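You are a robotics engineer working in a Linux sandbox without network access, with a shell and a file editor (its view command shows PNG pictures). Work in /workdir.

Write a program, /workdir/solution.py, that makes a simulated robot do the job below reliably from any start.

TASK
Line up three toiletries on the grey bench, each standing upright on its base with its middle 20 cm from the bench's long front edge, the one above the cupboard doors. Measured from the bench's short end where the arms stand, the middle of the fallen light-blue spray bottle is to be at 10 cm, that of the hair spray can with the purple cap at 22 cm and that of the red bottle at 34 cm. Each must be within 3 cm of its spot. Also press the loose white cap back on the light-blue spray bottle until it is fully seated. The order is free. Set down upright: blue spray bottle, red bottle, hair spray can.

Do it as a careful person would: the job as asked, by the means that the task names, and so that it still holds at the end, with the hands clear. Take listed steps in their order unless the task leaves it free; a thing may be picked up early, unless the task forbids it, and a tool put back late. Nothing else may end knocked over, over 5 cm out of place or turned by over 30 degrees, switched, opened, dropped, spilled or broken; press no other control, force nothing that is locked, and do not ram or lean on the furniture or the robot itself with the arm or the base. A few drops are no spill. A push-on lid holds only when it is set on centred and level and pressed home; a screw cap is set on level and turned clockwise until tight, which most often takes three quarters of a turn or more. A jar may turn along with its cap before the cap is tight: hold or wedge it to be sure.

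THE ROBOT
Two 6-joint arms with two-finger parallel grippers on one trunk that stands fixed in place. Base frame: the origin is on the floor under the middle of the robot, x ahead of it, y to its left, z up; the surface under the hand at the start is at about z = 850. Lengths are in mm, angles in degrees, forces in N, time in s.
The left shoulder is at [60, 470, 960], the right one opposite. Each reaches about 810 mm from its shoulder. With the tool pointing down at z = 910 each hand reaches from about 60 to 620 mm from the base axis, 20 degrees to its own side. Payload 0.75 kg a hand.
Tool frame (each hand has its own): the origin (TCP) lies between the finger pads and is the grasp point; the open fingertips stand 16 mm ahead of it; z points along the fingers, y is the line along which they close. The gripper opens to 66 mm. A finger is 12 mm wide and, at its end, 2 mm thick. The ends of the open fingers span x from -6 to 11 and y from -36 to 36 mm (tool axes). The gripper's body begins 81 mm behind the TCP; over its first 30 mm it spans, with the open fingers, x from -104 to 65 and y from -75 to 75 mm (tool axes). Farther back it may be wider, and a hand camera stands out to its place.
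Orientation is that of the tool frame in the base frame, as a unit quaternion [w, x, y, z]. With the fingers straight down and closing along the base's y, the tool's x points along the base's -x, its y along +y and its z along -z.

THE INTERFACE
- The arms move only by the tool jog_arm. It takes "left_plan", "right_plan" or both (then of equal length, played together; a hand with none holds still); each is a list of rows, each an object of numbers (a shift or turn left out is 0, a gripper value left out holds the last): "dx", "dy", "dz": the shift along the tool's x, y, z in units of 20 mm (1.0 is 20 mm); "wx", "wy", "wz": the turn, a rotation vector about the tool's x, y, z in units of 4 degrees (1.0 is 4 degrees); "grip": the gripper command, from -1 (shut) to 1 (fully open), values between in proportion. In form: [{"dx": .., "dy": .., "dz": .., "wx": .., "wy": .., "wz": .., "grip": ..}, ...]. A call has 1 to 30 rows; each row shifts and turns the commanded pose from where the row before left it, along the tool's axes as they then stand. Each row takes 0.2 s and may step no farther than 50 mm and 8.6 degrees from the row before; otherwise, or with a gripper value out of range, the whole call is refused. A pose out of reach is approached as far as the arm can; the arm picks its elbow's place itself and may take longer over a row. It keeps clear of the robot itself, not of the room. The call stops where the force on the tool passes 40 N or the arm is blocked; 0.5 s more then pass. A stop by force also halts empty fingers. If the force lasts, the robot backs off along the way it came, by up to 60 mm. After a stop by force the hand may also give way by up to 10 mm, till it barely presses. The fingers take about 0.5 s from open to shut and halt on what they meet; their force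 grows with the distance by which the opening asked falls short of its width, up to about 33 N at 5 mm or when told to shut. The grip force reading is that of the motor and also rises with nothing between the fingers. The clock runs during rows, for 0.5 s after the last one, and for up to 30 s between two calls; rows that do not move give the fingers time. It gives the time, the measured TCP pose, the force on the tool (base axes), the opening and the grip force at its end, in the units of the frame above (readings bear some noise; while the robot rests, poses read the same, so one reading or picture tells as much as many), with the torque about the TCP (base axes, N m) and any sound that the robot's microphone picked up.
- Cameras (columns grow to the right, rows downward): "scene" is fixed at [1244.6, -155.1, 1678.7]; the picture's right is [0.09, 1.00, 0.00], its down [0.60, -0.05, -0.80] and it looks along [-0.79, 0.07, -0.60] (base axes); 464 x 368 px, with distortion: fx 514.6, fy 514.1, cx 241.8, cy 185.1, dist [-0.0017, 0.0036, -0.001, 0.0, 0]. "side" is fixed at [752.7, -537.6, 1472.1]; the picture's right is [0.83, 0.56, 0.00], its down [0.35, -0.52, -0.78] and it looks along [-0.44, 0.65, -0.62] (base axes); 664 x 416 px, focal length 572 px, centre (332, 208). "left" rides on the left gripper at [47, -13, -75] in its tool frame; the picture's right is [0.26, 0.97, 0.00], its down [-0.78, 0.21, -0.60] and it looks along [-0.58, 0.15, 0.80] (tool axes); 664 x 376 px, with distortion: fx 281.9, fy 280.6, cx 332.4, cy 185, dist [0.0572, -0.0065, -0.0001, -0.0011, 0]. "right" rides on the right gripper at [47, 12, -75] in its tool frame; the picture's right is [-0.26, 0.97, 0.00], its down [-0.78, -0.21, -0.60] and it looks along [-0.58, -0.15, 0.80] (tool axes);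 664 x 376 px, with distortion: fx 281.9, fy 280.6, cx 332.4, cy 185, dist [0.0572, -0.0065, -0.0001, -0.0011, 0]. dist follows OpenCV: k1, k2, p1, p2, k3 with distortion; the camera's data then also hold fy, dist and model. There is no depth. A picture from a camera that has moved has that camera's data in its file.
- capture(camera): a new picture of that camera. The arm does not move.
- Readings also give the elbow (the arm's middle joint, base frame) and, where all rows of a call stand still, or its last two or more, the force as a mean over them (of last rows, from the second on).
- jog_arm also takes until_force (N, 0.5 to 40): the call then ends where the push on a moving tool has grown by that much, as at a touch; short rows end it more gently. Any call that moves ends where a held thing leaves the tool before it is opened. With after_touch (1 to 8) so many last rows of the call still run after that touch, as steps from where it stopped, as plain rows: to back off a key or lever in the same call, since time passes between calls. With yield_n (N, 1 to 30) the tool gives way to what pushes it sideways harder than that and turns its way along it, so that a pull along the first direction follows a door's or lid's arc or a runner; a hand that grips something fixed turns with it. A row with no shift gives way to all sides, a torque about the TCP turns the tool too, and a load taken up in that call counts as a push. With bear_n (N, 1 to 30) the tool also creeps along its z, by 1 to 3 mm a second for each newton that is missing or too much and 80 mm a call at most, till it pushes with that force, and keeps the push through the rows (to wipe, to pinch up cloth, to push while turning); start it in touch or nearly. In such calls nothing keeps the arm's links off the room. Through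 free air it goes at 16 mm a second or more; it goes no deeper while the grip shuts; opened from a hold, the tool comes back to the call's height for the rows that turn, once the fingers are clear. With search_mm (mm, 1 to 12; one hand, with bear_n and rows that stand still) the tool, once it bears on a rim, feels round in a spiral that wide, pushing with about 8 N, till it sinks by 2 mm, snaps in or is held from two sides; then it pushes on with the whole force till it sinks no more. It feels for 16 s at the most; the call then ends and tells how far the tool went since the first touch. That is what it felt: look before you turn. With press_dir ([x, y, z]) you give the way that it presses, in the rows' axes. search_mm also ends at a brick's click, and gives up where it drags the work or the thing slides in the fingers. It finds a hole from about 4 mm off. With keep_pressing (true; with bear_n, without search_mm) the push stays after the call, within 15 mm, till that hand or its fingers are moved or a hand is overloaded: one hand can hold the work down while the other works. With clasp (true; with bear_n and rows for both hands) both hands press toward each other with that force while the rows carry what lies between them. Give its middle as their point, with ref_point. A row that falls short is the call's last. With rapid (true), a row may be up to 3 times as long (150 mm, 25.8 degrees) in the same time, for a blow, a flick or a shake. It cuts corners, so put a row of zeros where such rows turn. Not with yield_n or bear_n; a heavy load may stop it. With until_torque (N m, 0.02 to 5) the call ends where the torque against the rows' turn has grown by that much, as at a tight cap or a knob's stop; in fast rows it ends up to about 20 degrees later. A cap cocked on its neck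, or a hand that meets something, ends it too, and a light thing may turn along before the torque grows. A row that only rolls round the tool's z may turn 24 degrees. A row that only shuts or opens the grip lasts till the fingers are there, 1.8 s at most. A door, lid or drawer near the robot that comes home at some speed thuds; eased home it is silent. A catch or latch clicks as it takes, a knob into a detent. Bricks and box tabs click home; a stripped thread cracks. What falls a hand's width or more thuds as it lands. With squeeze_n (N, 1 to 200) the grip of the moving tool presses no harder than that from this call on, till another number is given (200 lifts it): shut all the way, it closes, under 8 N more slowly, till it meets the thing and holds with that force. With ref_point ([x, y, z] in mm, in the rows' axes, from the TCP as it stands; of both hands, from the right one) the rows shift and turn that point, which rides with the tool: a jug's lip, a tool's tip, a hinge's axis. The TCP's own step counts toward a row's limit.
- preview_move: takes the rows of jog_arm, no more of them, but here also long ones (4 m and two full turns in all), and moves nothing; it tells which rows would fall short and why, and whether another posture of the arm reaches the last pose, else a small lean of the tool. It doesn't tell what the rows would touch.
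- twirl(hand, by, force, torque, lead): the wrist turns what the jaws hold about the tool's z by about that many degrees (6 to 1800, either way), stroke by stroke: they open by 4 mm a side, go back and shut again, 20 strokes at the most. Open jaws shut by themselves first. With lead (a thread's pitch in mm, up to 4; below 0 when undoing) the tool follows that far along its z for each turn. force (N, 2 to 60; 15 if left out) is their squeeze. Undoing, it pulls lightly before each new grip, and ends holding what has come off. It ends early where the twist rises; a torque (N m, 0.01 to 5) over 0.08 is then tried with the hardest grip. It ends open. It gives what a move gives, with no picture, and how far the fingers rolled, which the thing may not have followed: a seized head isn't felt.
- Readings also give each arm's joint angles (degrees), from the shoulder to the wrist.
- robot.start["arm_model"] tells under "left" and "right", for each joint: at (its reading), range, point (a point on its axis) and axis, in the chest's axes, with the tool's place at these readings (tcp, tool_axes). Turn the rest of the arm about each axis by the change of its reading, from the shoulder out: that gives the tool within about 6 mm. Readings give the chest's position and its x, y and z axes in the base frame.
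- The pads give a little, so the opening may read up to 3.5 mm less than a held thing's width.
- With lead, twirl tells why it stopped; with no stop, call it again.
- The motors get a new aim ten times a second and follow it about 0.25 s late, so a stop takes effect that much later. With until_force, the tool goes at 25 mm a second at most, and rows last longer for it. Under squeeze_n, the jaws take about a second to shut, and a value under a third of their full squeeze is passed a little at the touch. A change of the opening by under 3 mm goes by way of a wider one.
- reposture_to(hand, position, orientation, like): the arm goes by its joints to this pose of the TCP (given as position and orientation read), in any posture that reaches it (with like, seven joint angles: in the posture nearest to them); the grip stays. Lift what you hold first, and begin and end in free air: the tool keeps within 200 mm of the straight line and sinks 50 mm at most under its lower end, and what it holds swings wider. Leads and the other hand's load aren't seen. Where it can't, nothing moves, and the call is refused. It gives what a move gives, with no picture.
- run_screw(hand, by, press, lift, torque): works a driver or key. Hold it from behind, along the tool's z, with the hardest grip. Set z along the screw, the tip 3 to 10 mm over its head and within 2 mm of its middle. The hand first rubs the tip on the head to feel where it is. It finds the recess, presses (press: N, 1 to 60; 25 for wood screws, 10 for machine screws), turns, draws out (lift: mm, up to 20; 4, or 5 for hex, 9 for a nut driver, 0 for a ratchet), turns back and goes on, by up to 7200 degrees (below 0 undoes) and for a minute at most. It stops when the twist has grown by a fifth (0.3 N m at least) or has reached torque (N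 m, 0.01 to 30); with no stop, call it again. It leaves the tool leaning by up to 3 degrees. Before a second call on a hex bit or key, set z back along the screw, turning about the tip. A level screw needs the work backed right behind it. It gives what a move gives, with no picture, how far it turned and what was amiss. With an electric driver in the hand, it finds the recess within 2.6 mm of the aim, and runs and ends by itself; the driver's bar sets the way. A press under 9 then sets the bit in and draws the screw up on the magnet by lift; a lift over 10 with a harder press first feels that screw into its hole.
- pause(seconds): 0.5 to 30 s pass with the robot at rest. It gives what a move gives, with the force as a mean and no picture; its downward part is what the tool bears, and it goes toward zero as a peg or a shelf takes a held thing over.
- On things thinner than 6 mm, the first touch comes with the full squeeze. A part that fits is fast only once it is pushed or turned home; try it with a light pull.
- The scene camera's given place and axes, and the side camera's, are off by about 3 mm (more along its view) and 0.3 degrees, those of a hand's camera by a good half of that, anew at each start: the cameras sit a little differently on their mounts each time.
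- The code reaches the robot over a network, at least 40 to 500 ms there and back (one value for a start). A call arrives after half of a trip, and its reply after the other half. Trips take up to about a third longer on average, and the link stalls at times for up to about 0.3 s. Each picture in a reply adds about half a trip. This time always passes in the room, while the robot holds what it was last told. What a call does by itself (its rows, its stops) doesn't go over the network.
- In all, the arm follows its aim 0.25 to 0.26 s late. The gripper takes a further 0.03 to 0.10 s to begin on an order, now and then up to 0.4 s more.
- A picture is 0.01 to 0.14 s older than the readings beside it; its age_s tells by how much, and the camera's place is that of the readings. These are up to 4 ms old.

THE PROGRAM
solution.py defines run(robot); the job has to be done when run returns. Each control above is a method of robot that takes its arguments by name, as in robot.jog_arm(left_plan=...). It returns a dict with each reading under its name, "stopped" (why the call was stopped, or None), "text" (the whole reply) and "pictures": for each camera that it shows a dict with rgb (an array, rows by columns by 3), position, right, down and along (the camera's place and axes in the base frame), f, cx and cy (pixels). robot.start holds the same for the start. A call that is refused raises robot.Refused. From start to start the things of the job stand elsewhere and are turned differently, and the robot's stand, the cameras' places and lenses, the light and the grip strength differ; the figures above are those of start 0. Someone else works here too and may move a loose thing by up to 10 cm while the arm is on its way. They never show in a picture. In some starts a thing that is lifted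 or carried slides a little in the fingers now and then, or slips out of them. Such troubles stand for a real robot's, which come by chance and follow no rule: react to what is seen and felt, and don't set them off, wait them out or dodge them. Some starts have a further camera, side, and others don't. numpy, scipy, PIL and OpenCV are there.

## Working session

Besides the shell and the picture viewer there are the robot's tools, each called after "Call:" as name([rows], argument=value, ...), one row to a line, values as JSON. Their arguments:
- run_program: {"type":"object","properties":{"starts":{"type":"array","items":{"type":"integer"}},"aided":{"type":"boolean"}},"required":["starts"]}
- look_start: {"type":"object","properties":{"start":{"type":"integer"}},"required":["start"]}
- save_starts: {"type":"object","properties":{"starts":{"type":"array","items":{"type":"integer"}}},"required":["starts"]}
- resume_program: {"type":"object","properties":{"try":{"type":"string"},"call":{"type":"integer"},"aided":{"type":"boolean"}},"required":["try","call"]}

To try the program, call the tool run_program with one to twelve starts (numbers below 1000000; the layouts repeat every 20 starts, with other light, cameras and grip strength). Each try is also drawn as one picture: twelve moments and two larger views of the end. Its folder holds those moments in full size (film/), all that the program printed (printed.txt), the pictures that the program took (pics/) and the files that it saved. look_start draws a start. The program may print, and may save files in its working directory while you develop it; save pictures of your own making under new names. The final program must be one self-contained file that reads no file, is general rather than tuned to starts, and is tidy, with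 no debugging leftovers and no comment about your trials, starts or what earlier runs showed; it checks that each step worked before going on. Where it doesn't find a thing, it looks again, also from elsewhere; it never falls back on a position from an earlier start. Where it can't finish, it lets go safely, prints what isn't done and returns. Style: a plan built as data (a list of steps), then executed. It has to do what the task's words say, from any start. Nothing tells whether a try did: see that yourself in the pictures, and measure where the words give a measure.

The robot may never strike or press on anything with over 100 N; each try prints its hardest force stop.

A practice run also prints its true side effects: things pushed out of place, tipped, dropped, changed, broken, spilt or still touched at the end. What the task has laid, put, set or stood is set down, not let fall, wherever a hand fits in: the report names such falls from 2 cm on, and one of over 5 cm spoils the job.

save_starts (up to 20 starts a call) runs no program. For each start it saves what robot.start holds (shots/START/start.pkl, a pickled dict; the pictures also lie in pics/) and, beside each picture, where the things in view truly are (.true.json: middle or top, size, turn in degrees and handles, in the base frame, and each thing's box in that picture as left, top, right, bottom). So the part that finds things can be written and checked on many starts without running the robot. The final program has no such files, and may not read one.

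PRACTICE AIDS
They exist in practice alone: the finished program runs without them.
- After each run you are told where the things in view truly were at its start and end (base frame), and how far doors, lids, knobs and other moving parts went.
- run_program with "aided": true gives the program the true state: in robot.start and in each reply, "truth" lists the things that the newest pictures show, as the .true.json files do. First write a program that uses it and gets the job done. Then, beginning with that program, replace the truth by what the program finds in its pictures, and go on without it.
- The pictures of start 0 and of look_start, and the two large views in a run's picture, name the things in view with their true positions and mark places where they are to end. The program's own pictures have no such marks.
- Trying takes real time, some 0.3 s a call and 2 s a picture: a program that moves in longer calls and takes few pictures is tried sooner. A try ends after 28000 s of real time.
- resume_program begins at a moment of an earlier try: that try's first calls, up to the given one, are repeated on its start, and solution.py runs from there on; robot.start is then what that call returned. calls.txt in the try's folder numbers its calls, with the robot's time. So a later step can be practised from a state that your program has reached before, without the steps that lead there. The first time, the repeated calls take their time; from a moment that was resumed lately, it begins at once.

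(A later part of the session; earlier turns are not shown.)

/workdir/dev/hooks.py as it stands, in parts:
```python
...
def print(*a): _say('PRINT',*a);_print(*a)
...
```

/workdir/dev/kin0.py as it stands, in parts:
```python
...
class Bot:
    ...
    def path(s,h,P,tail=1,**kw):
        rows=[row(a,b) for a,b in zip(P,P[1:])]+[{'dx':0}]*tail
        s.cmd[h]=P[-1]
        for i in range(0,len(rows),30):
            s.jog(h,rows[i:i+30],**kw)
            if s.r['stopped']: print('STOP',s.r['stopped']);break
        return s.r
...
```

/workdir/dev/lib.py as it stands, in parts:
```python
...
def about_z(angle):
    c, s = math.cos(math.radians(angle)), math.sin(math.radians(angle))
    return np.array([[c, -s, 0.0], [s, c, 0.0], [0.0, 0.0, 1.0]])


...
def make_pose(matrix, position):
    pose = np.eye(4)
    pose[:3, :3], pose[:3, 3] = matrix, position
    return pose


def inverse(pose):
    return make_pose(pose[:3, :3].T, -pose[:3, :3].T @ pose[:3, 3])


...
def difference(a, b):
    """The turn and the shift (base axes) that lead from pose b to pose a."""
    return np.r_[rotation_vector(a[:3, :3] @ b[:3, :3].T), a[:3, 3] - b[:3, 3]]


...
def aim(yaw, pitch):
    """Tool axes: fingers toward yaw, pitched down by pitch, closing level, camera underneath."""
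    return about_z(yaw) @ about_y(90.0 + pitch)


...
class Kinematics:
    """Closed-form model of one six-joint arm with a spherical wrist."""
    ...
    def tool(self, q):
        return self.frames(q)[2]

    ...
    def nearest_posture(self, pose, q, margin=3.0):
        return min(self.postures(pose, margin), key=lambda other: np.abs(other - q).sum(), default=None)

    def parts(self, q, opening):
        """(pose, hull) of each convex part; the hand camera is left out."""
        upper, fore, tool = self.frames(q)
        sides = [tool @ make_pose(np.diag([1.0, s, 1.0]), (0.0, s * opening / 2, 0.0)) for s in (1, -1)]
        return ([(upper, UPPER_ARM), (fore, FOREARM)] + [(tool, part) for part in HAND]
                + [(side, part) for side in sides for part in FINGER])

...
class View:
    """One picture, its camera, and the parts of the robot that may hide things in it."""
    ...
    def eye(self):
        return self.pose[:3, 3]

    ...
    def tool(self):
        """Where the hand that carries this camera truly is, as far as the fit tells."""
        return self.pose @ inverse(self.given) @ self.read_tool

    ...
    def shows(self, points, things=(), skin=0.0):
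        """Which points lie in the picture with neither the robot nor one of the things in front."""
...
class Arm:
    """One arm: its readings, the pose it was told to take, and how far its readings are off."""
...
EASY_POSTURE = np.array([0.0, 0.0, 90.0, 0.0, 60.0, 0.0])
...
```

```bash
cd /workdir && sed -n 60,97p runs/004_start0/log.txt | cut -c1-250 | grep -v "^ *move\|^ *slide" | cut -c1-230; grep -n "can isn't" -B14 -A6 runs/004_start0/log.txt | cut -c1-230
```

```text
  sight call 62 0.4s  | cap [-0.3  0.6 -0.5] err [-0.6 -0.1  0.6  0.5  1.3  4.6] 
  call 64 jog_arm {} pos [ 380.1 -199.6  882.1] F [5.8 7.1 4.5] open 65.9 0.1 stops so far: 1, the hardest at 40 N
  call 65 jog_arm {} pos [ 380.6 -200.5  879.7] F [-6.7 -5.9  1.9] open 65.9 0.1 stops so far: 1, the hardest at 40 N
  call 66 jog_arm {} pos [ 380.2 -201.1  878.7] F [ 0.4 -0.3  4.4] open 65.9 0.0 stops so far: 1, the hardest at 40 N
  call 67 jog_arm {} pos [ 379.1 -202.   875. ] F [ -9.2 -10.1  -0.1] open 65.9 0.2 stops so far: 1, the hardest at 40 N
  sight call 67 0.4s  | cap [-0.3  1.  -0.5] err [-0.2 -0.4  0.5  0.8  1.4  3.4] 
  call 69 jog_arm {} pos [ 377.7 -201.8  875.4] F [ -9.5 -10.8  -0.6] open 65.9 0.0 stops so far: 1, the hardest at 40 N
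  call 70 jog_arm {} pos [ 378.7 -200.5  879.3] F [-13.9 -14.5  -2.8] open 65.9 0.1 stops so far: 1, the hardest at 40 N
  call 71 jog_arm {} pos [ 378.4 -199.7  879.4] F [-11.4 -11.6   0.2] open 31.8 33.1 stops so far: 1, the hardest at 40 N
  call 72 jog_arm {} pos [ 376.9 -201.1  893.8] F [-2.2 -3.4 -9.2] open 31.8 33.3 stops so far: 1, the hardest at 40 N
  call 73 jog_arm {} pos [ 378.4 -199.2  911. ] F [ 5.4  5.  -5.6] open 31.8 33.2 stops so far: 1, the hardest at 40 N
  sight_held call 73 0.1s  | cap [ 0.2  1.5 -0.3] ax[-1.  0. 57.]/None t1 err [-0.2 -0.4  0.5  0.8  1.4  3.4] inhand [10.2  0.5 30.6] ax [-17.6  -1.2 -54.5]
  transfer right cost 0.2 pitch 72 h 33
> set_down ('cap', array([ 429.2, -201.2,  850. ]), None) call 74
  call 75 jog_arm {} pos [ 420.4 -201.1  919.1] F [-17.9 -15.3  -3.8] open 31.8 32.7 stops so far: 1, the hardest at 40 N
    travel right calls 75 - 75 0.0s miss [ 0.5  0.4 -0.1 -8.1  1.9 10.3] lead [-0.5 -0.4  0.1  8.1 -1.9 -0.3] q [ 40.  32.  71.  -8.  92. 146.]
  sight_held call 75 0.1s  | cap [1.9 3.3 3. ] ax[ 2. -0. 57.]/None t1 err [-0.2 -0.4  0.5  0.8  1.4  3.4] inhand [10.8  1.3 27. ] ax [-16.8   0.  -54.8]
  locate_held call 76 0.2s  | cap [1.9 3.3 3. ] ax[ 2. -0. 57.]/None t1 err [-0.2 -0.4  0.5  0.8  1.4  3.4] inhand [10.8  1.3 27. ] ax [-16.8   0.  -54.8]
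  call 80 jog_arm {} pos [ 430.7 -203.2  898.6] F [3.8 6.  6.7] open 31.8 33.1 stops so far: 1, the hardest at 40 N
  call 81 jog_arm {} pos [ 427.5 -206.   892. ] F [7.7 7.  4.4] open 31.8 32.9 stops so far: 1, the hardest at 40 N
  call 82 jog_arm {} pos [ 427.  -205.7  891.7] F [6.2 6.4 1.7] open 31.8 33.1 stops so far: 1, the hardest at 40 N
  call 83 jog_arm {} pos [ 426.3 -205.   891.3] F [8.7 7.  0.3] open 31.8 32.8 stops so far: 1, the hardest at 40 N
  locate_held call 83 0.3s  | cap [1.9 3.4 3.2] ax[ 0.  0. 57.]/None t1 err [-0.2 -0.4  0.5  0.8  1.4  3.4] inhand [10.8  1.3 27. ] ax [-16.8   0.  -54.8]
  call 87 jog_arm {} pos [ 427.3 -204.   888.8] F [12.4 10.3  2.2] open 31.8 33.6 stops so far: 1, the hardest at 40 N
  call 88 jog_arm {'bear_n': 3.0} pos [ 428.3 -203.3  880.4] F [4.2 5.4 6. ] open 31.8 33.0 stops so far: 1, the hardest at 40 N
  call 89 jog_arm {} pos [ 428.1 -203.4  880.1] F [2.9 4.  1. ] open 38.1 0.0 stops so far: 1, the hardest at 40 N
  call 90 jog_arm {} pos [ 428.  -203.4  880.1] F [3.4 2.7 0.9] open 65.9 0.1 stops so far: 1, the hardest at 40 N
  call 91 jog_arm {} pos [ 429.5 -190.8  928.6] F [-13.1 -12.8  -5.7] open 65.9 0.0 stops so far: 1, the hardest at 40 N
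> check_stands ('cap', array([ 429.2, -201.2,  850. ]), None) call 91
  call 92 jog_arm {} pos [ 250.2 -289.8 1120.8] F [ 8.2  6.  10. ] open 65.9 0.0 stops so far: 1, the hardest at 40 N
    travel right calls 92 - 92 0.3s miss [-1.1  0.3 -0.7  1.   1.6  4.2] lead [ 1.1 -0.3  0.7 -1.  -1.6  5.2] q [ 45. -35. 114.  -2.  74.   4.]
272-    travel left calls 239 - 240 0.3s miss [-0.5  0.4 -0.2 -3.5 -1.1  1.4] lead [ 0.5 -0.4  0.2  3.5  1.1 -0.5] q [ 37.  24. 116. -73. -69.  37.]
273-  check_undisturbed call 240 0.1s  | spray [0.  0.8 0.1] | can [-0.1  1.3  0.1] | red [-0.2  0.5 -0.1] yaw0  
274-  sight call 242 0.3s  | can [-1.6  0.5 -0. ] err [-1.5 -0.   4.1 15.6  3.1  6.9] 
275-  call 244 jog_arm {} pos [295.1  30.6 949.4] F [-9.9 11.   3.6] open 65.9 0.0 stops so far: 1, the hardest at 40 N
276-  call 245 jog_arm {} pos [295.4  30.1 945.9] F [-11.4   7.3   4.6] open 65.9 0.1 stops so far: 1, the hardest at 40 N
277-  call 246 jog_arm {} pos [296.   30.5 945.9] F [-4.1  1.5  2.5] open 65.9 0.0 stops so far: 1, the hardest at 40 N
278-  call 247 jog_arm {} pos [296.4  30.5 946. ] F [ 7.6 -5.9 -1.5] open 65.9 0.1 stops so far: 1, the hardest at 40 N
279-    slide left calls 244 - 247 0.0s miss [ 0.1 -0.1  0.   1.1 -0.8 -1.2] lead [ 0.  -0.3  0.3  2.   4.6  1.2] q 
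280-  sight call 247 0.3s  | can [-1.2 -1.5  0.2] err [-1.9 -0.3  4.2 15.9  2.9  6.4] 
281-  call 249 jog_arm {} pos [283.9 -13.4 945.5] F [-8.7 11.8  4.3] open 65.9 0.1 stops so far: 1, the hardest at 40 N
282-  call 250 jog_arm {} pos [286.  -17.6 943.6] F [-9.  12.7  4.6] open 65.9 0.1 stops so far: 1, the hardest at 40 N
283-    slide left calls 249 - 250 0.0s miss [-0.3  0.1  0.3  0.1 -0.2 -0.2] lead [ 0.5 -0.1 -0.   3.9  0.7 -0.2] q 
284-  sight call 250 0.3s  | can [-1.2 -1.5  0.2] err [-1.9 -0.3  4.2 15.9  2.9  6.4] 
285-  transfer left cost 1.0 pitch 5 h 100
286:PRINT Setback: the hair spray can isn't where it was
287-> recover call 251
288-  call 252 jog_arm {} pos [286.3 -17.9 943.1] F [-7.9 10.9  4.8] open 65.9 0.1 stops so far: 1, the hardest at 40 N
289-  call 253 jog_arm {} pos [295.7  17.9 934.6] F [  9.4 -11.2  -8.4] open 65.9 0.1 stops so far: 1, the hardest at 40 N
290-    slide left calls 253 - 253 0.0s miss [  0.9   1.4   0.3   1.7  -3.3 -11.7] lead [-0.5 -1.4 -0.4  1.9  4.3 12. ] q 
```

```bash
cd /workdir && sed -n 116,140p runs/004_start0/log.txt | cut -c1-330; python3 - <<'E'
import json,glob
for s in range(20):
    T=json.load(open(sorted(glob.glob(f'shots/{s}/pics/*scene*.true.json'))[0]))
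    T=T.get('things') if isinstance(T,dict) else T
    d={t['name']:t for t in T}
    side=bool(glob.glob(f'shots/{s}/pics/*side*.png'))
    g=lambda n:[int(v) for v in d[n]['centre'][:2]] if n in d else None
    print(s,'side' if side else '----','blue',g('face mist bottle'),'can',g('hair spray can'),'red',g('hair oil bottle'),d['hair oil bottle']['yaw'],'cap',g('spray cap'),'gel',g('hair gel bottle'))
E
```

```text
  sight call 109 0.5s  | spray [-1.9 -0.9  0.7] ax[ 54. -19.  -0.]/[ 54. -18.   0.] t90 err [ 1.  -0.5  0.  -1.7 -1.1  2.5] 
  call 111 jog_arm {} pos [ 520.2 -127.8  873.1] F [-22.4 -16.4  -0.3] open 65.9 0.1 stops so far: 1, the hardest at 40 N
  call 112 jog_arm {} pos [ 521.5 -127.6  874.9] F [-13.9  -8.8   0.5] open 65.9 0.0 stops so far: 1, the hardest at 40 N
  call 113 jog_arm {} pos [ 523.4 -129.7  874.8] F [-9.3 -6.6  0.9] open 65.9 0.0 stops so far: 1, the hardest at 40 N
  call 114 jog_arm {} pos [ 524.5 -129.4  874.8] F [-3.6 -3.   1.7] open 65.9 0.1 stops so far: 1, the hardest at 40 N
    slide right calls 111 - 114 0.0s miss [-0.1 -0.  -0.1  1.4 -0.9 -1.5] lead [ 0.9 -0.8  0.2  1.2  3.   7.1] q 
  call 115 jog_arm {} pos [ 525.5 -128.9  874.4] F [17.2 11.5  6.2] open 42.9 32.7 stops so far: 1, the hardest at 40 N
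  call 116 jog_arm {} pos [ 522.7 -129.7  887. ] F [-10.8  -8.9  -8.1] open 42.9 32.3 stops so far: 1, the hardest at 40 N
  call 117 jog_arm {} pos [ 525.  -128.7  892.1] F [ -3.6  -1.2 -10.1] open 42.9 33.3 stops so far: 1, the hardest at 40 N
  call 118 jog_arm {} pos [ 527.8 -127.7  895.6] F [29.2 18.9 -1.5] open 42.9 33.5 stops so far: 1, the hardest at 40 N
  call 119 jog_arm {} pos [ 525.9 -129.1  895.5] F [27.1 18.2 -1.9] open 42.9 32.8 stops so far: 1, the hardest at 40 N
    slide right calls 116 - 119 0.0s miss [ 0.2 -0.4 -0.2  0.4 -0.2 -8.9] lead [ 1.9 -2.4  0.3  0.8  2.1 30.9] q 
  sight_held call 119 0.1s  | spray [-3.4 -0.7  1.4] ax[ 54. -19.   0.]/[ 54. -18.   1.] t90 err [ 1.  -0.5  0.  -1.7 -1.1  2.5] inhand [84.9 -0.8  2.5] ax [-57.3   0.1   0.6]
  transfer right cost 14.0 pitch -0 h 82
> set_down ('spray', array([ 369.1, -121.4,  850. ]), None) call 120
  call 121 jog_arm {} pos [ 458.1 -176.  1027.7] F [-9.3 -6.1 -3.2] open 0.0 24.2 stops so far: 1, the hardest at 40 N / stopped in row 9 (right hand): the held thing left the tool; the commanded pose is now the measured one
    travel right calls 121 - 121 0.8s miss [ -7.8  90.8 -38.7  90.3 -53.8  65.2] lead [0. 0. 0. 0. 0. 0.] q [33. 18. 73.  8. 76. 52.]
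PRINT Setback: the right arm was stopped: stopped in row 9 (right hand): the held thing left the tool; the commanded pose is now the measured one
> recover call 121
  call 122 jog_arm {'bear_n': 3.0} pos [ 460.2 -174.5  997.3] F [3.1 1.5 7.4] open 0.0 24.3 stops so far: 1, the hardest at 40 N
  call 123 jog_arm {} pos [ 460.2 -174.4  997. ] F [-2.7 -1.2 -1.2] open 5.9 0.1 stops so far: 1, the hardest at 40 N
  call 124 jog_arm {} pos [ 460.2 -174.3  997.1] F [-2.8 -1.6 -1.2] open 65.9 0.0 stops so far: 1, the hardest at 40 N
  call 125 jog_arm {} pos [ 460.3 -174.3  997.2] F [-1.3 -1.2 -0.3] open 65.9 0.1 stops so far: 1, the hardest at 40 N
  call 126 jog_arm {} pos [ 455.6 -184.4 1010.1] F [ -1.4  -0.6 -10.5] open 65.9 0.1 stops so far: 1, the hardest at 40 N
  call 127 jog_arm {} pos [ 454.5 -184.7 1032.7] F [ 4.1  3.2 -4.8] open 65.9 0.0 stops so far: 1, the hardest at 40 N
0 side blue [421, -120] can [303, -13] red [464, 33] -176.0 cap [380, -200] gel [349, -294]
1 side blue [421, -120] can [338, -32] red [525, 28] 96.0 cap [380, -200] gel [349, -294]
2 side blue [421, -120] can [340, -29] red [487, -8] 40.0 cap [380, -200] gel [349, -294]
3 side blue [421, -120] can [364, 44] red [566, -30] -174.0 cap [380, -200] gel [349, -294]
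4 side blue [421, -70] can [338, 4] red [559, 84] 85.0 cap [380, -150] gel [349, -244]
5 side blue [471, -70] can [381, 90] red [520, 66] -93.0 cap [430, -150] gel [399, -244]
6 side blue [471, -70] can [409, 8] red [519, 7] 173.0 cap [430, -150] gel [399, -244]
7 side blue [421, -120] can [367, 47] red [606, 20] 28.0 cap [380, -200] gel [349, -294]
8 side blue [421, -70] can [376, 0] red [602, 50] 53.0 cap [380, -150] gel [349, -244]
9 side blue [471, -70] can [421, 1] red [618, 70] 126.0 cap [430, -150] gel [399, -244]
10 side blue [421, -120] can [395, 49] red [528, 26] -142.0 cap [380, -200] gel [349, -294]
11 side blue [421, -120] can [380, 53] red [488, 40] -144.0 cap [380, -200] gel [349, -294]
12 side blue [421, -120] can [348, 16] red [558, -21] -7.0 cap [380, -200] gel [349, -294]
13 side blue [421, -70] can [324, 67] red [434, -4] 4.0 cap [380, -150] gel [349, -244]
14 side blue [421, -70] can [341, 7] red [455, 88] 52.0 cap [380, -150] gel [349, -244]
15 side blue [471, -120] can [389, 44] red [587, 38] -155.0 cap [430, -200] gel [399, -294]
16 side blue [421, -70] can [354, -7] red [457, 51] 146.0 cap [380, -150] gel [349, -244]
17 side blue [421, -120] can [334, -43] red [489, -30] 55.0 cap [380, -200] gel [349, -294]
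18 side blue [421, -70] can [377, 18] red [552, -2] 21.0 cap [380, -150] gel [349, -244]
19 side blue [421, -120] can [339, -8] red [527, -36] -77.0 cap [380, -200] gel [349, -294]
```

```bash
cd /workdir && export OMP_NUM_THREADS=1 && cat > dev/t_err.py <<'E'
import sys,pickle,numpy as np
sys.path.insert(0,'dev')
from lib import *
np.set_printoptions(precision=1,suppress=True,linewidth=200)
def jac(kin,q):
    t=kin.tool(q)
    return np.array([difference(kin.tool(q+0.1*e),t)/0.1 for e in np.eye(6)]).T
for d in sys.argv[1:]:
    R=pickle.load(open(d+'/rec.pkl','rb'))
    for hand in ('right','left'):
        kin=Kinematics(R['start']['arm_model'][hand],R['start']['chest position'])
        obs=[];last=None;prev=None
        for s in R['snaps']:
            a=s['arms'][hand]
            if a['sighted_at'] is not None and (last is None or not np.allclose(a['error'],last)) and prev is not None:
                last=a['error'];obs.append((prev['name'],prev['n'],prev['arms'][hand]['posture'],a['error']))
            prev=s
        use=[o for o in obs if o[0]!='locate_held']
        if len(use)<3: continue
        W=np.array([1,1,1,.4,.4,.4])
        A=np.vstack([jac(kin,o[2])*W[:,None] for o in use]);b=np.concatenate([o[3]*W for o in use])
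        x=np.linalg.solve(A.T@A+np.eye(6)*0.05,A.T@b)
        print(d,hand,'dq',x)
        ln=-9
        for o in obs:
            if o[1]-ln>8 or o[0]=='locate_held': print('  ',o[0][:7],o[1],o[2].round(0),'err',o[3],'res',o[3]-jac(kin,o[2])@x);ln=o[1]
E
python3 dev/t_err.py runs/005_start1 runs/005_start5 runs/005_start6 | cut -c1-170
```

```text
runs/005_start1 right dq [-0.5  0.2 -0.5  1.6 -0.2 -4.1]
   find_th 8 [ 44. -36. 114.  -2.  73.   2.] err [-0.1 -0.4  3.  -0.5  4.2  4.1] res [-0.1  0.2 -0.4 -0.   0.3  1.4]
   locate_ 22 [  45.   40.   65.  117.  -48. -102.] err [-4.8 -6.2  2.1 -4.9  0.7 -1.1] res [-2.4 -7.4  1.2 -7.   4.1  1.5]
   locate_ 27 [  43.   40.   64.  124.  -45. -104.] err [-3.3 -5.2  2.1  1.  -1.1 -0.8] res [-1.1 -6.2  0.9 -1.1  2.   1.5]
   find_th 41 [ 40. -34. 113.   5.  75.   1.] err [ 0.4 -1.   3.4 -0.3  3.4  1.7] res [ 0.1 -0.2 -0.  -0.2 -0.6 -1.6]
   find_th 66 [ 48. -35. 114.  -8.  74.  10.] err [-0.  -0.2  3.2  0.1  4.   0.6] res [ 0.2  0.  -0.3  0.8  0.1 -1.6]
   find_th 79 [ 45. -36. 115.  -3.  74.   6.] err [-0.  -0.4  3.3  0.6  4.1  0.6] res [ 0.   0.  -0.1  1.1  0.2 -2. ]
   locate_ 95 [ 57.  37.  70. -59.  78. 106.] err [-1.9  2.7  1.2  2.3 -3.5  0.4] res [-0.1 -0.  -0.3  1.1 -2.6  4.4]
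   find_th 112 [ 47. -38. 117.  -4.  70.   7.] err [-0.  -0.   3.3  2.   3.3  3.1] res [ 0.2  0.5 -0.   2.7 -0.5  0.5]
   sight 121 [ 47.  22.  97.  -2.  63. -32.] err [ 1.4  0.1  3.5  1.3  7.5 -1.6] res [ 0.1 -0.7  0.7 -0.1  4.  -2. ]
   locate_ 128 [ 53.  12. 139.  13. -59.  -7.] err [-1.3  0.9  3.5  6.3 -0.2  2. ] res [ 1.   3.3  5.2 -1.3  3.9  0.6]
   locate_ 136 [ 54.  18. 138.  14. -68.  -5.] err [-2.   0.7  3.5 11.1 -0.1  6.3] res [0.3 3.2 5.5 3.3 4.3 5.1]
   find_th 152 [ 48. -38. 118.  -4.  71.  11.] err [-0.3  0.3  3.5  4.2  3.7  4.2] res [-0.1  0.8  0.2  4.9 -0.2  1.7]
   sight 162 [ 32.  23.  95. -19.  51.  60.] err [ 0.7  1.1  2.7  1.4  1.7 -1.8] res [ 0.5  0.3  0.  -0.5  0.3 -1.5]
   sight 174 [ 55.  15.  71. -17.  84.  59.] err [ 0.4  1.5  3.4  1.9  0.6 -0.3] res [ 0.5  0.5 -0.2  1.6 -2.1  0. ]
   sight 184 [ 56.  14.  76. -17.  79.  60.] err [ 0.4  1.5  3.4  2.   0.7 -0.6] res [ 0.5  0.4 -0.1  1.8 -2.  -0.3]
runs/005_start1 left dq [ 0.1 -1.3 -0.   1.4 -0.3  1. ]
   find_th 8 [ 49. -31. 111.  -1.  71.   1.] err [-2.5  0.3  0.5 -5.8 -1.3  7.4] res [ 0.  -0.1 -0.   0.1 -0.   0. ]
   find_th 41 [ 49. -31. 111.  -1.  71.   1.] err [-2.5  0.4  0.5 -5.9 -1.3  7.4] res [-0.  0.  0.  0.  0.  0.]
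   find_th 66 [ 49. -31. 111.  -1.  71.   1.] err [-2.6  0.4  0.6 -5.9 -1.3  7.4] res [-0.1  0.   0.  -0.1  0.   0.1]
   find_th 79 [ 49. -31. 111.  -1.  71.   1.] err [-2.5  0.4  0.6 -5.9 -1.3  7.4] res [-0.   0.   0.  -0.1  0.   0. ]
   find_th 112 [ 49. -31. 111.  -1.  71.   1.] err [-2.5  0.4  0.5 -5.9 -1.3  7.3] res [-0.   0.  -0.  -0.1 -0.  -0.1]
   find_th 152 [ 49. -31. 111.  -1.  71.   1.] err [-2.5  0.3  0.5 -5.9 -1.3  7.2] res [ 0.  -0.  -0.   0.  -0.  -0.1]
runs/005_start5 right dq [-1.8 -0.2  0.2  3.7  1.5  2.7]
   find_th 8 [ 44. -35. 114.  -1.  73.   2.] err [ 2.8  4.  -1.7 -2.8 -0.5 -0.1] res [ 0.2 -0.5  1.8  4.3  0.4  2.8]
   locate_ 23 [ 40.  43.  61. -69.  19.  70.] err [  5.8   5.8  -7.9  11.8 -21.6  -9.6] res [ 1.2  2.4 -2.9 -0.3  1.4 -5.7]
   locate_ 28 [ 41.  47.  53. -58.  24.  55.] err [  5.1   6.1  -7.9  11.2 -20.3  -8.8] res [ 0.6  2.5 -3.2  0.2  1.6 -3.5]
runs/005_start6 right dq [ 0.2 -0.5  0.3 -1.5 -1.   0.7]
   find_th 20 [ 44. -33. 114.  -1.  73.   3.] err [ 0.1 -1.   0.5  2.9 -1.6  3.2] res [ 0.2  0.6  1.2 -0.8  0.7  1.5]
   sight 30 [  31.   35.   65. -118.  -52.   99.] err [-2.2  0.3  0.8 -5.4 -1.3 -0.7] res [-1.   0.2 -0.2  0.2 -0.3  0.5]
   locate_ 42 [ 38.  53.  28. -26.  47.  34.] err [-0.1  1.3  0.6  1.9 -0.3  2.8] res [-0.1  3.   0.6  1.  -0.9 -4.9]
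   locate_ 50 [ 39.  46.  47. -41.  34.  49.] err [0.1 2.9 0.5 2.2 0.6 3. ] res [ 0.1  4.3 -0.   2.6 -1.7 -4.5]
   locate_ 58 [ 39.  45.  50. -48.  30.  56.] err [-0.   1.2  0.5 -0.3  1.   3.4] res [-0.   2.6 -0.2  0.6 -1.9 -3.9]
```

```bash
cd /workdir && export OMP_NUM_THREADS=1 && cat > dev/t_look.py <<'E'
import sys,pickle,numpy as np,itertools
sys.path.insert(0,'dev')
from lib import *
np.set_printoptions(precision=1,suppress=True,linewidth=200)
S=pickle.load(open('shots/0/start.pkl','rb'))
class Rb: start=S
pts=np.array([(x,y,z) for x in range(300,680,30) for y in range(-270,110,30) for z in (860,930,1000) if z<900 or y>-150],float)
for hand in ('right','left'):
    arm=Arm(Rb,hand);kin=arm.kin
    v=View(S['pictures'][hand],[],arm.reading);mount=inverse(arm.reading)@v.given
    res=[]
    sg=1 if hand=='right' else -1
    for waist,pitch,dy,z in itertools.product(range(15,85,10),(62,70,78,86),range(-50,51,15),(1110,1150,1190)):
        yaw=sg*(waist+dy)
        for r in range(200,420,10):
            A=aim(yaw,pitch);w=kin.shoulder+about_z(sg*waist)@(r,0,0);p=w+200*A[:,2];p[2]=z
            tool=make_pose(A,p);q=kin.nearest_posture(tool,EASY_POSTURE)
            if q is not None and q[1]>-4: break
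        if q is None or q[1]<=-4: continue
        v.given=tool@mount;v.pose=v.given.copy();v.read_tool=tool;v.robot_parts=kin.parts(q,66)[2:]
        res.append((v.shows(pts).mean(),p.round(),yaw,pitch,q.round()))
    res.sort(key=lambda r:-r[0])
    for z in (1110,1150,1190):
        for r in [r for r in res if r[1][2]==z][:4]: print(hand,'%.2f'%r[0],*r[1:])
    for r in [r for r in res if abs(r[4][0])<=36][:3]+[r for r in res if 44<abs(r[4][0])<=46][:3]: print(' ',hand,'%.2f'%r[0],*r[1:])
E
python3 dev/t_look.py
```

```text
right 0.88 [ 210. -113. 1110.] 25 70 [ 75.  -3.  87. -15.  84.  50.]
right 0.88 [ 161. -136. 1110.] 25 86 [75. -3. 84. -3. 96. 50.]
right 0.87 [ 233. -102. 1110.] 25 62 [ 75.  -4.  89. -22.  77.  52.]
right 0.86 [ 186. -124. 1110.] 25 78 [75. -3. 85. -9. 90. 49.]
right 0.89 [ 207. -122. 1150.] 25 70 [ 75.  -4.  80. -15.  91.  48.]
right 0.89 [ 158. -145. 1150.] 25 86 [ 75.  -3.  77.  -3. 104.  49.]
right 0.88 [ 233. -102. 1150.] 25 62 [ 75.  -2.  80. -21.  84.  49.]
right 0.87 [ 183. -134. 1150.] 25 78 [75. -3. 78. -9. 98. 48.]
right 0.92 [ 205. -132. 1190.] 25 70 [ 75.  -3.  71. -15.  99.  46.]
right 0.90 [ 155. -155. 1190.] 25 86 [ 75.  -2.  67.  -3. 113.  49.]
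right 0.89 [ 181. -143. 1190.] 25 78 [ 75.  -3.  68. -10. 106.  47.]
right 0.88 [ 326. -273. 1190.] 75 86 [ 35.  -2.  67.   3. 112. -39.]
  right 0.88 [ 326. -273. 1190.] 75 86 [ 35.  -2.  67.   3. 112. -39.]
  right 0.83 [ 334. -267. 1150.] 75 86 [ 35.  -3.  77.   3. 104. -39.]
  right 0.81 [ 329. -274. 1190.] 60 86 [ 35.  -2.  67.   2. 111. -24.]
  right 0.84 [ 294. -232. 1190.] 55 86 [ 45.  -2.  67.   1. 111. -10.]
  right 0.83 [ 310. -210. 1190.] 55 78 [ 45.  -3.  68.   2. 102.  -9.]
  right 0.82 [ 291. -231. 1190.] 70 86 [ 45.  -2.  67.   2. 111. -24.]
left 0.95 [ 159.  133. 1110.] -40 86 [75. -3. 84. -2. 96. 35.]
left 0.91 [ 214.  152. 1110.] -45 86 [65. -3. 84. -1. 95. 20.]
left 0.90 [ 180.  115. 1110.] -40 78 [75. -3. 85. -7. 88. 35.]
left 0.86 [ 342.  262. 1110.] -75 86 [ 35.  -3.  84.   3.  96. -40.]
left 0.95 [ 156.  142. 1150.] -40 86 [ 75.  -3.  77.  -2. 103.  34.]
left 0.92 [ 209.  161. 1150.] -45 86 [ 65.  -3.  77.  -1. 103.  20.]
left 0.92 [ 177.  125. 1150.] -40 78 [75. -3. 78. -7. 96. 34.]
left 0.88 [ 298.  224. 1150.] -70 86 [ 45.  -3.  77.   2. 103. -25.]
left 0.95 [ 154.  152. 1190.] -40 86 [ 75.  -2.  67.  -2. 112.  34.]
left 0.93 [ 326.  273. 1190.] -75 86 [ 35.  -2.  67.   3. 112. -39.]
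left 0.92 [ 205.  170. 1190.] -45 86 [ 65.  -2.  67.  -1. 111.  19.]
left 0.92 [ 175.  134. 1190.] -40 78 [ 75.  -3.  68.  -7. 104.  33.]
  left 0.93 [ 326.  273. 1190.] -75 86 [ 35.  -2.  67.   3. 112. -39.]
  left 0.88 [ 355.  190. 1190.] -75 62 [ 35.  -2.  72.  18.  88. -37.]
  left 0.87 [ 334.  267. 1150.] -75 86 [ 35.  -3.  77.   3. 104. -39.]
  left 0.90 [ 291.  231. 1190.] -70 86 [ 45.  -2.  67.   2. 111. -24.]
  left 0.88 [ 298.  224. 1150.] -70 86 [ 45.  -3.  77.   2. 103. -25.]
  left 0.85 [ 305.  217. 1110.] -70 86 [ 45.  -3.  84.   2.  95. -25.]
```

```bash
cd /workdir && sed -n '/call 185/,$p' runs/005_start1/log.txt | cut -c1-260; python3 - <<'E'
import pickle,numpy as np
R=pickle.load(open('runs/005_start1/rec.pkl','rb'))
for i in (182,183,184,185,186):
    n,kw,r=R['log'][i]
    if n!='capture': print(i+1,r['clock'],r['right_position'],[k for k in r if not k.startswith(('left','right','chest'))])
E
```

```text
  call 185 jog {'bear_n': 4.0} pos [374.2 -115.1 1024.3] F [9.5 14.2 8. ] open 32.0 32.7 
  call 186 jog {'bear_n': 11.0} pos [375.9 -116.9 1023.1] F [5.9 8.2 18.5] open 32.0 33.1 heard: snap
  sight_held 187 | cap [3.2 2.9 -1. ] ax[-1. -2. 57.]/None t2 err [0.4 1.5 3.4 2. 0.7 -0.6] inhand [10.3 1.4 29.3] ax [-19.2 1. -54. ]
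  sight 187 | spray [1.5 3.4 -0.1] TILT1 err [0.6 1.4 3.3 1.4 0.5 -0.2] inhand [10.3 1.4 29.3] ax [-19.2 1. -54. ]
  sight_cap_and_bottle 186 | spray [1.5 3.4 -0.1] TILT1 | cap [2.5 2.7 -0.6] ax[-1. -2. 57.]/None t2 err [0.6 1.4 3.3 1.4 0.5 -0.2] inhand [10.3 1.4 29.3] ax [-19.2 1. -54. ]
  call 190 rep {} pos [373.8 -117.2 1015.3] F [-3.8 -6.8 -0.1] open 66.0 0.0 
    slide 191 +1 miss [-0.9 0.4 0.2 0.7 -0.2 -6.6]
> check_cap ('cap', None, None) call 191
    travel 192 +1 miss [-0.2 0.1 -0.1 0.1 -0.2 -0.8] 0.2s q [48. -36. 115. -6. 73. 9.]
  find_things 196 | red [1.1 3.1 -0.4] yaw-0 | can [1.5 2.3 0.2] | spray [1.8 3.6 -0.2] 
    errs {'right': array([-0.3, 0.1, 3.5, 3.3, 3.8, 2.7]), 'left': array([-2.5, 0.3, 0.5, -5.8, -1.4, 7.2])} bench (array([272.1, 83.7]), -0.2)
183 308.7 [373.4, -116.2, 1046.7] ['stopped', 'text', 'clock', 'truth', 'pictures']
185 312.5 [374.2, -115.1, 1024.3] ['stopped', 'text', 'clock', 'truth', 'pictures']
186 315.4 [375.9, -116.9, 1023.1] ['stopped', 'text', 'clock', 'heard', 'truth', 'pictures']
```

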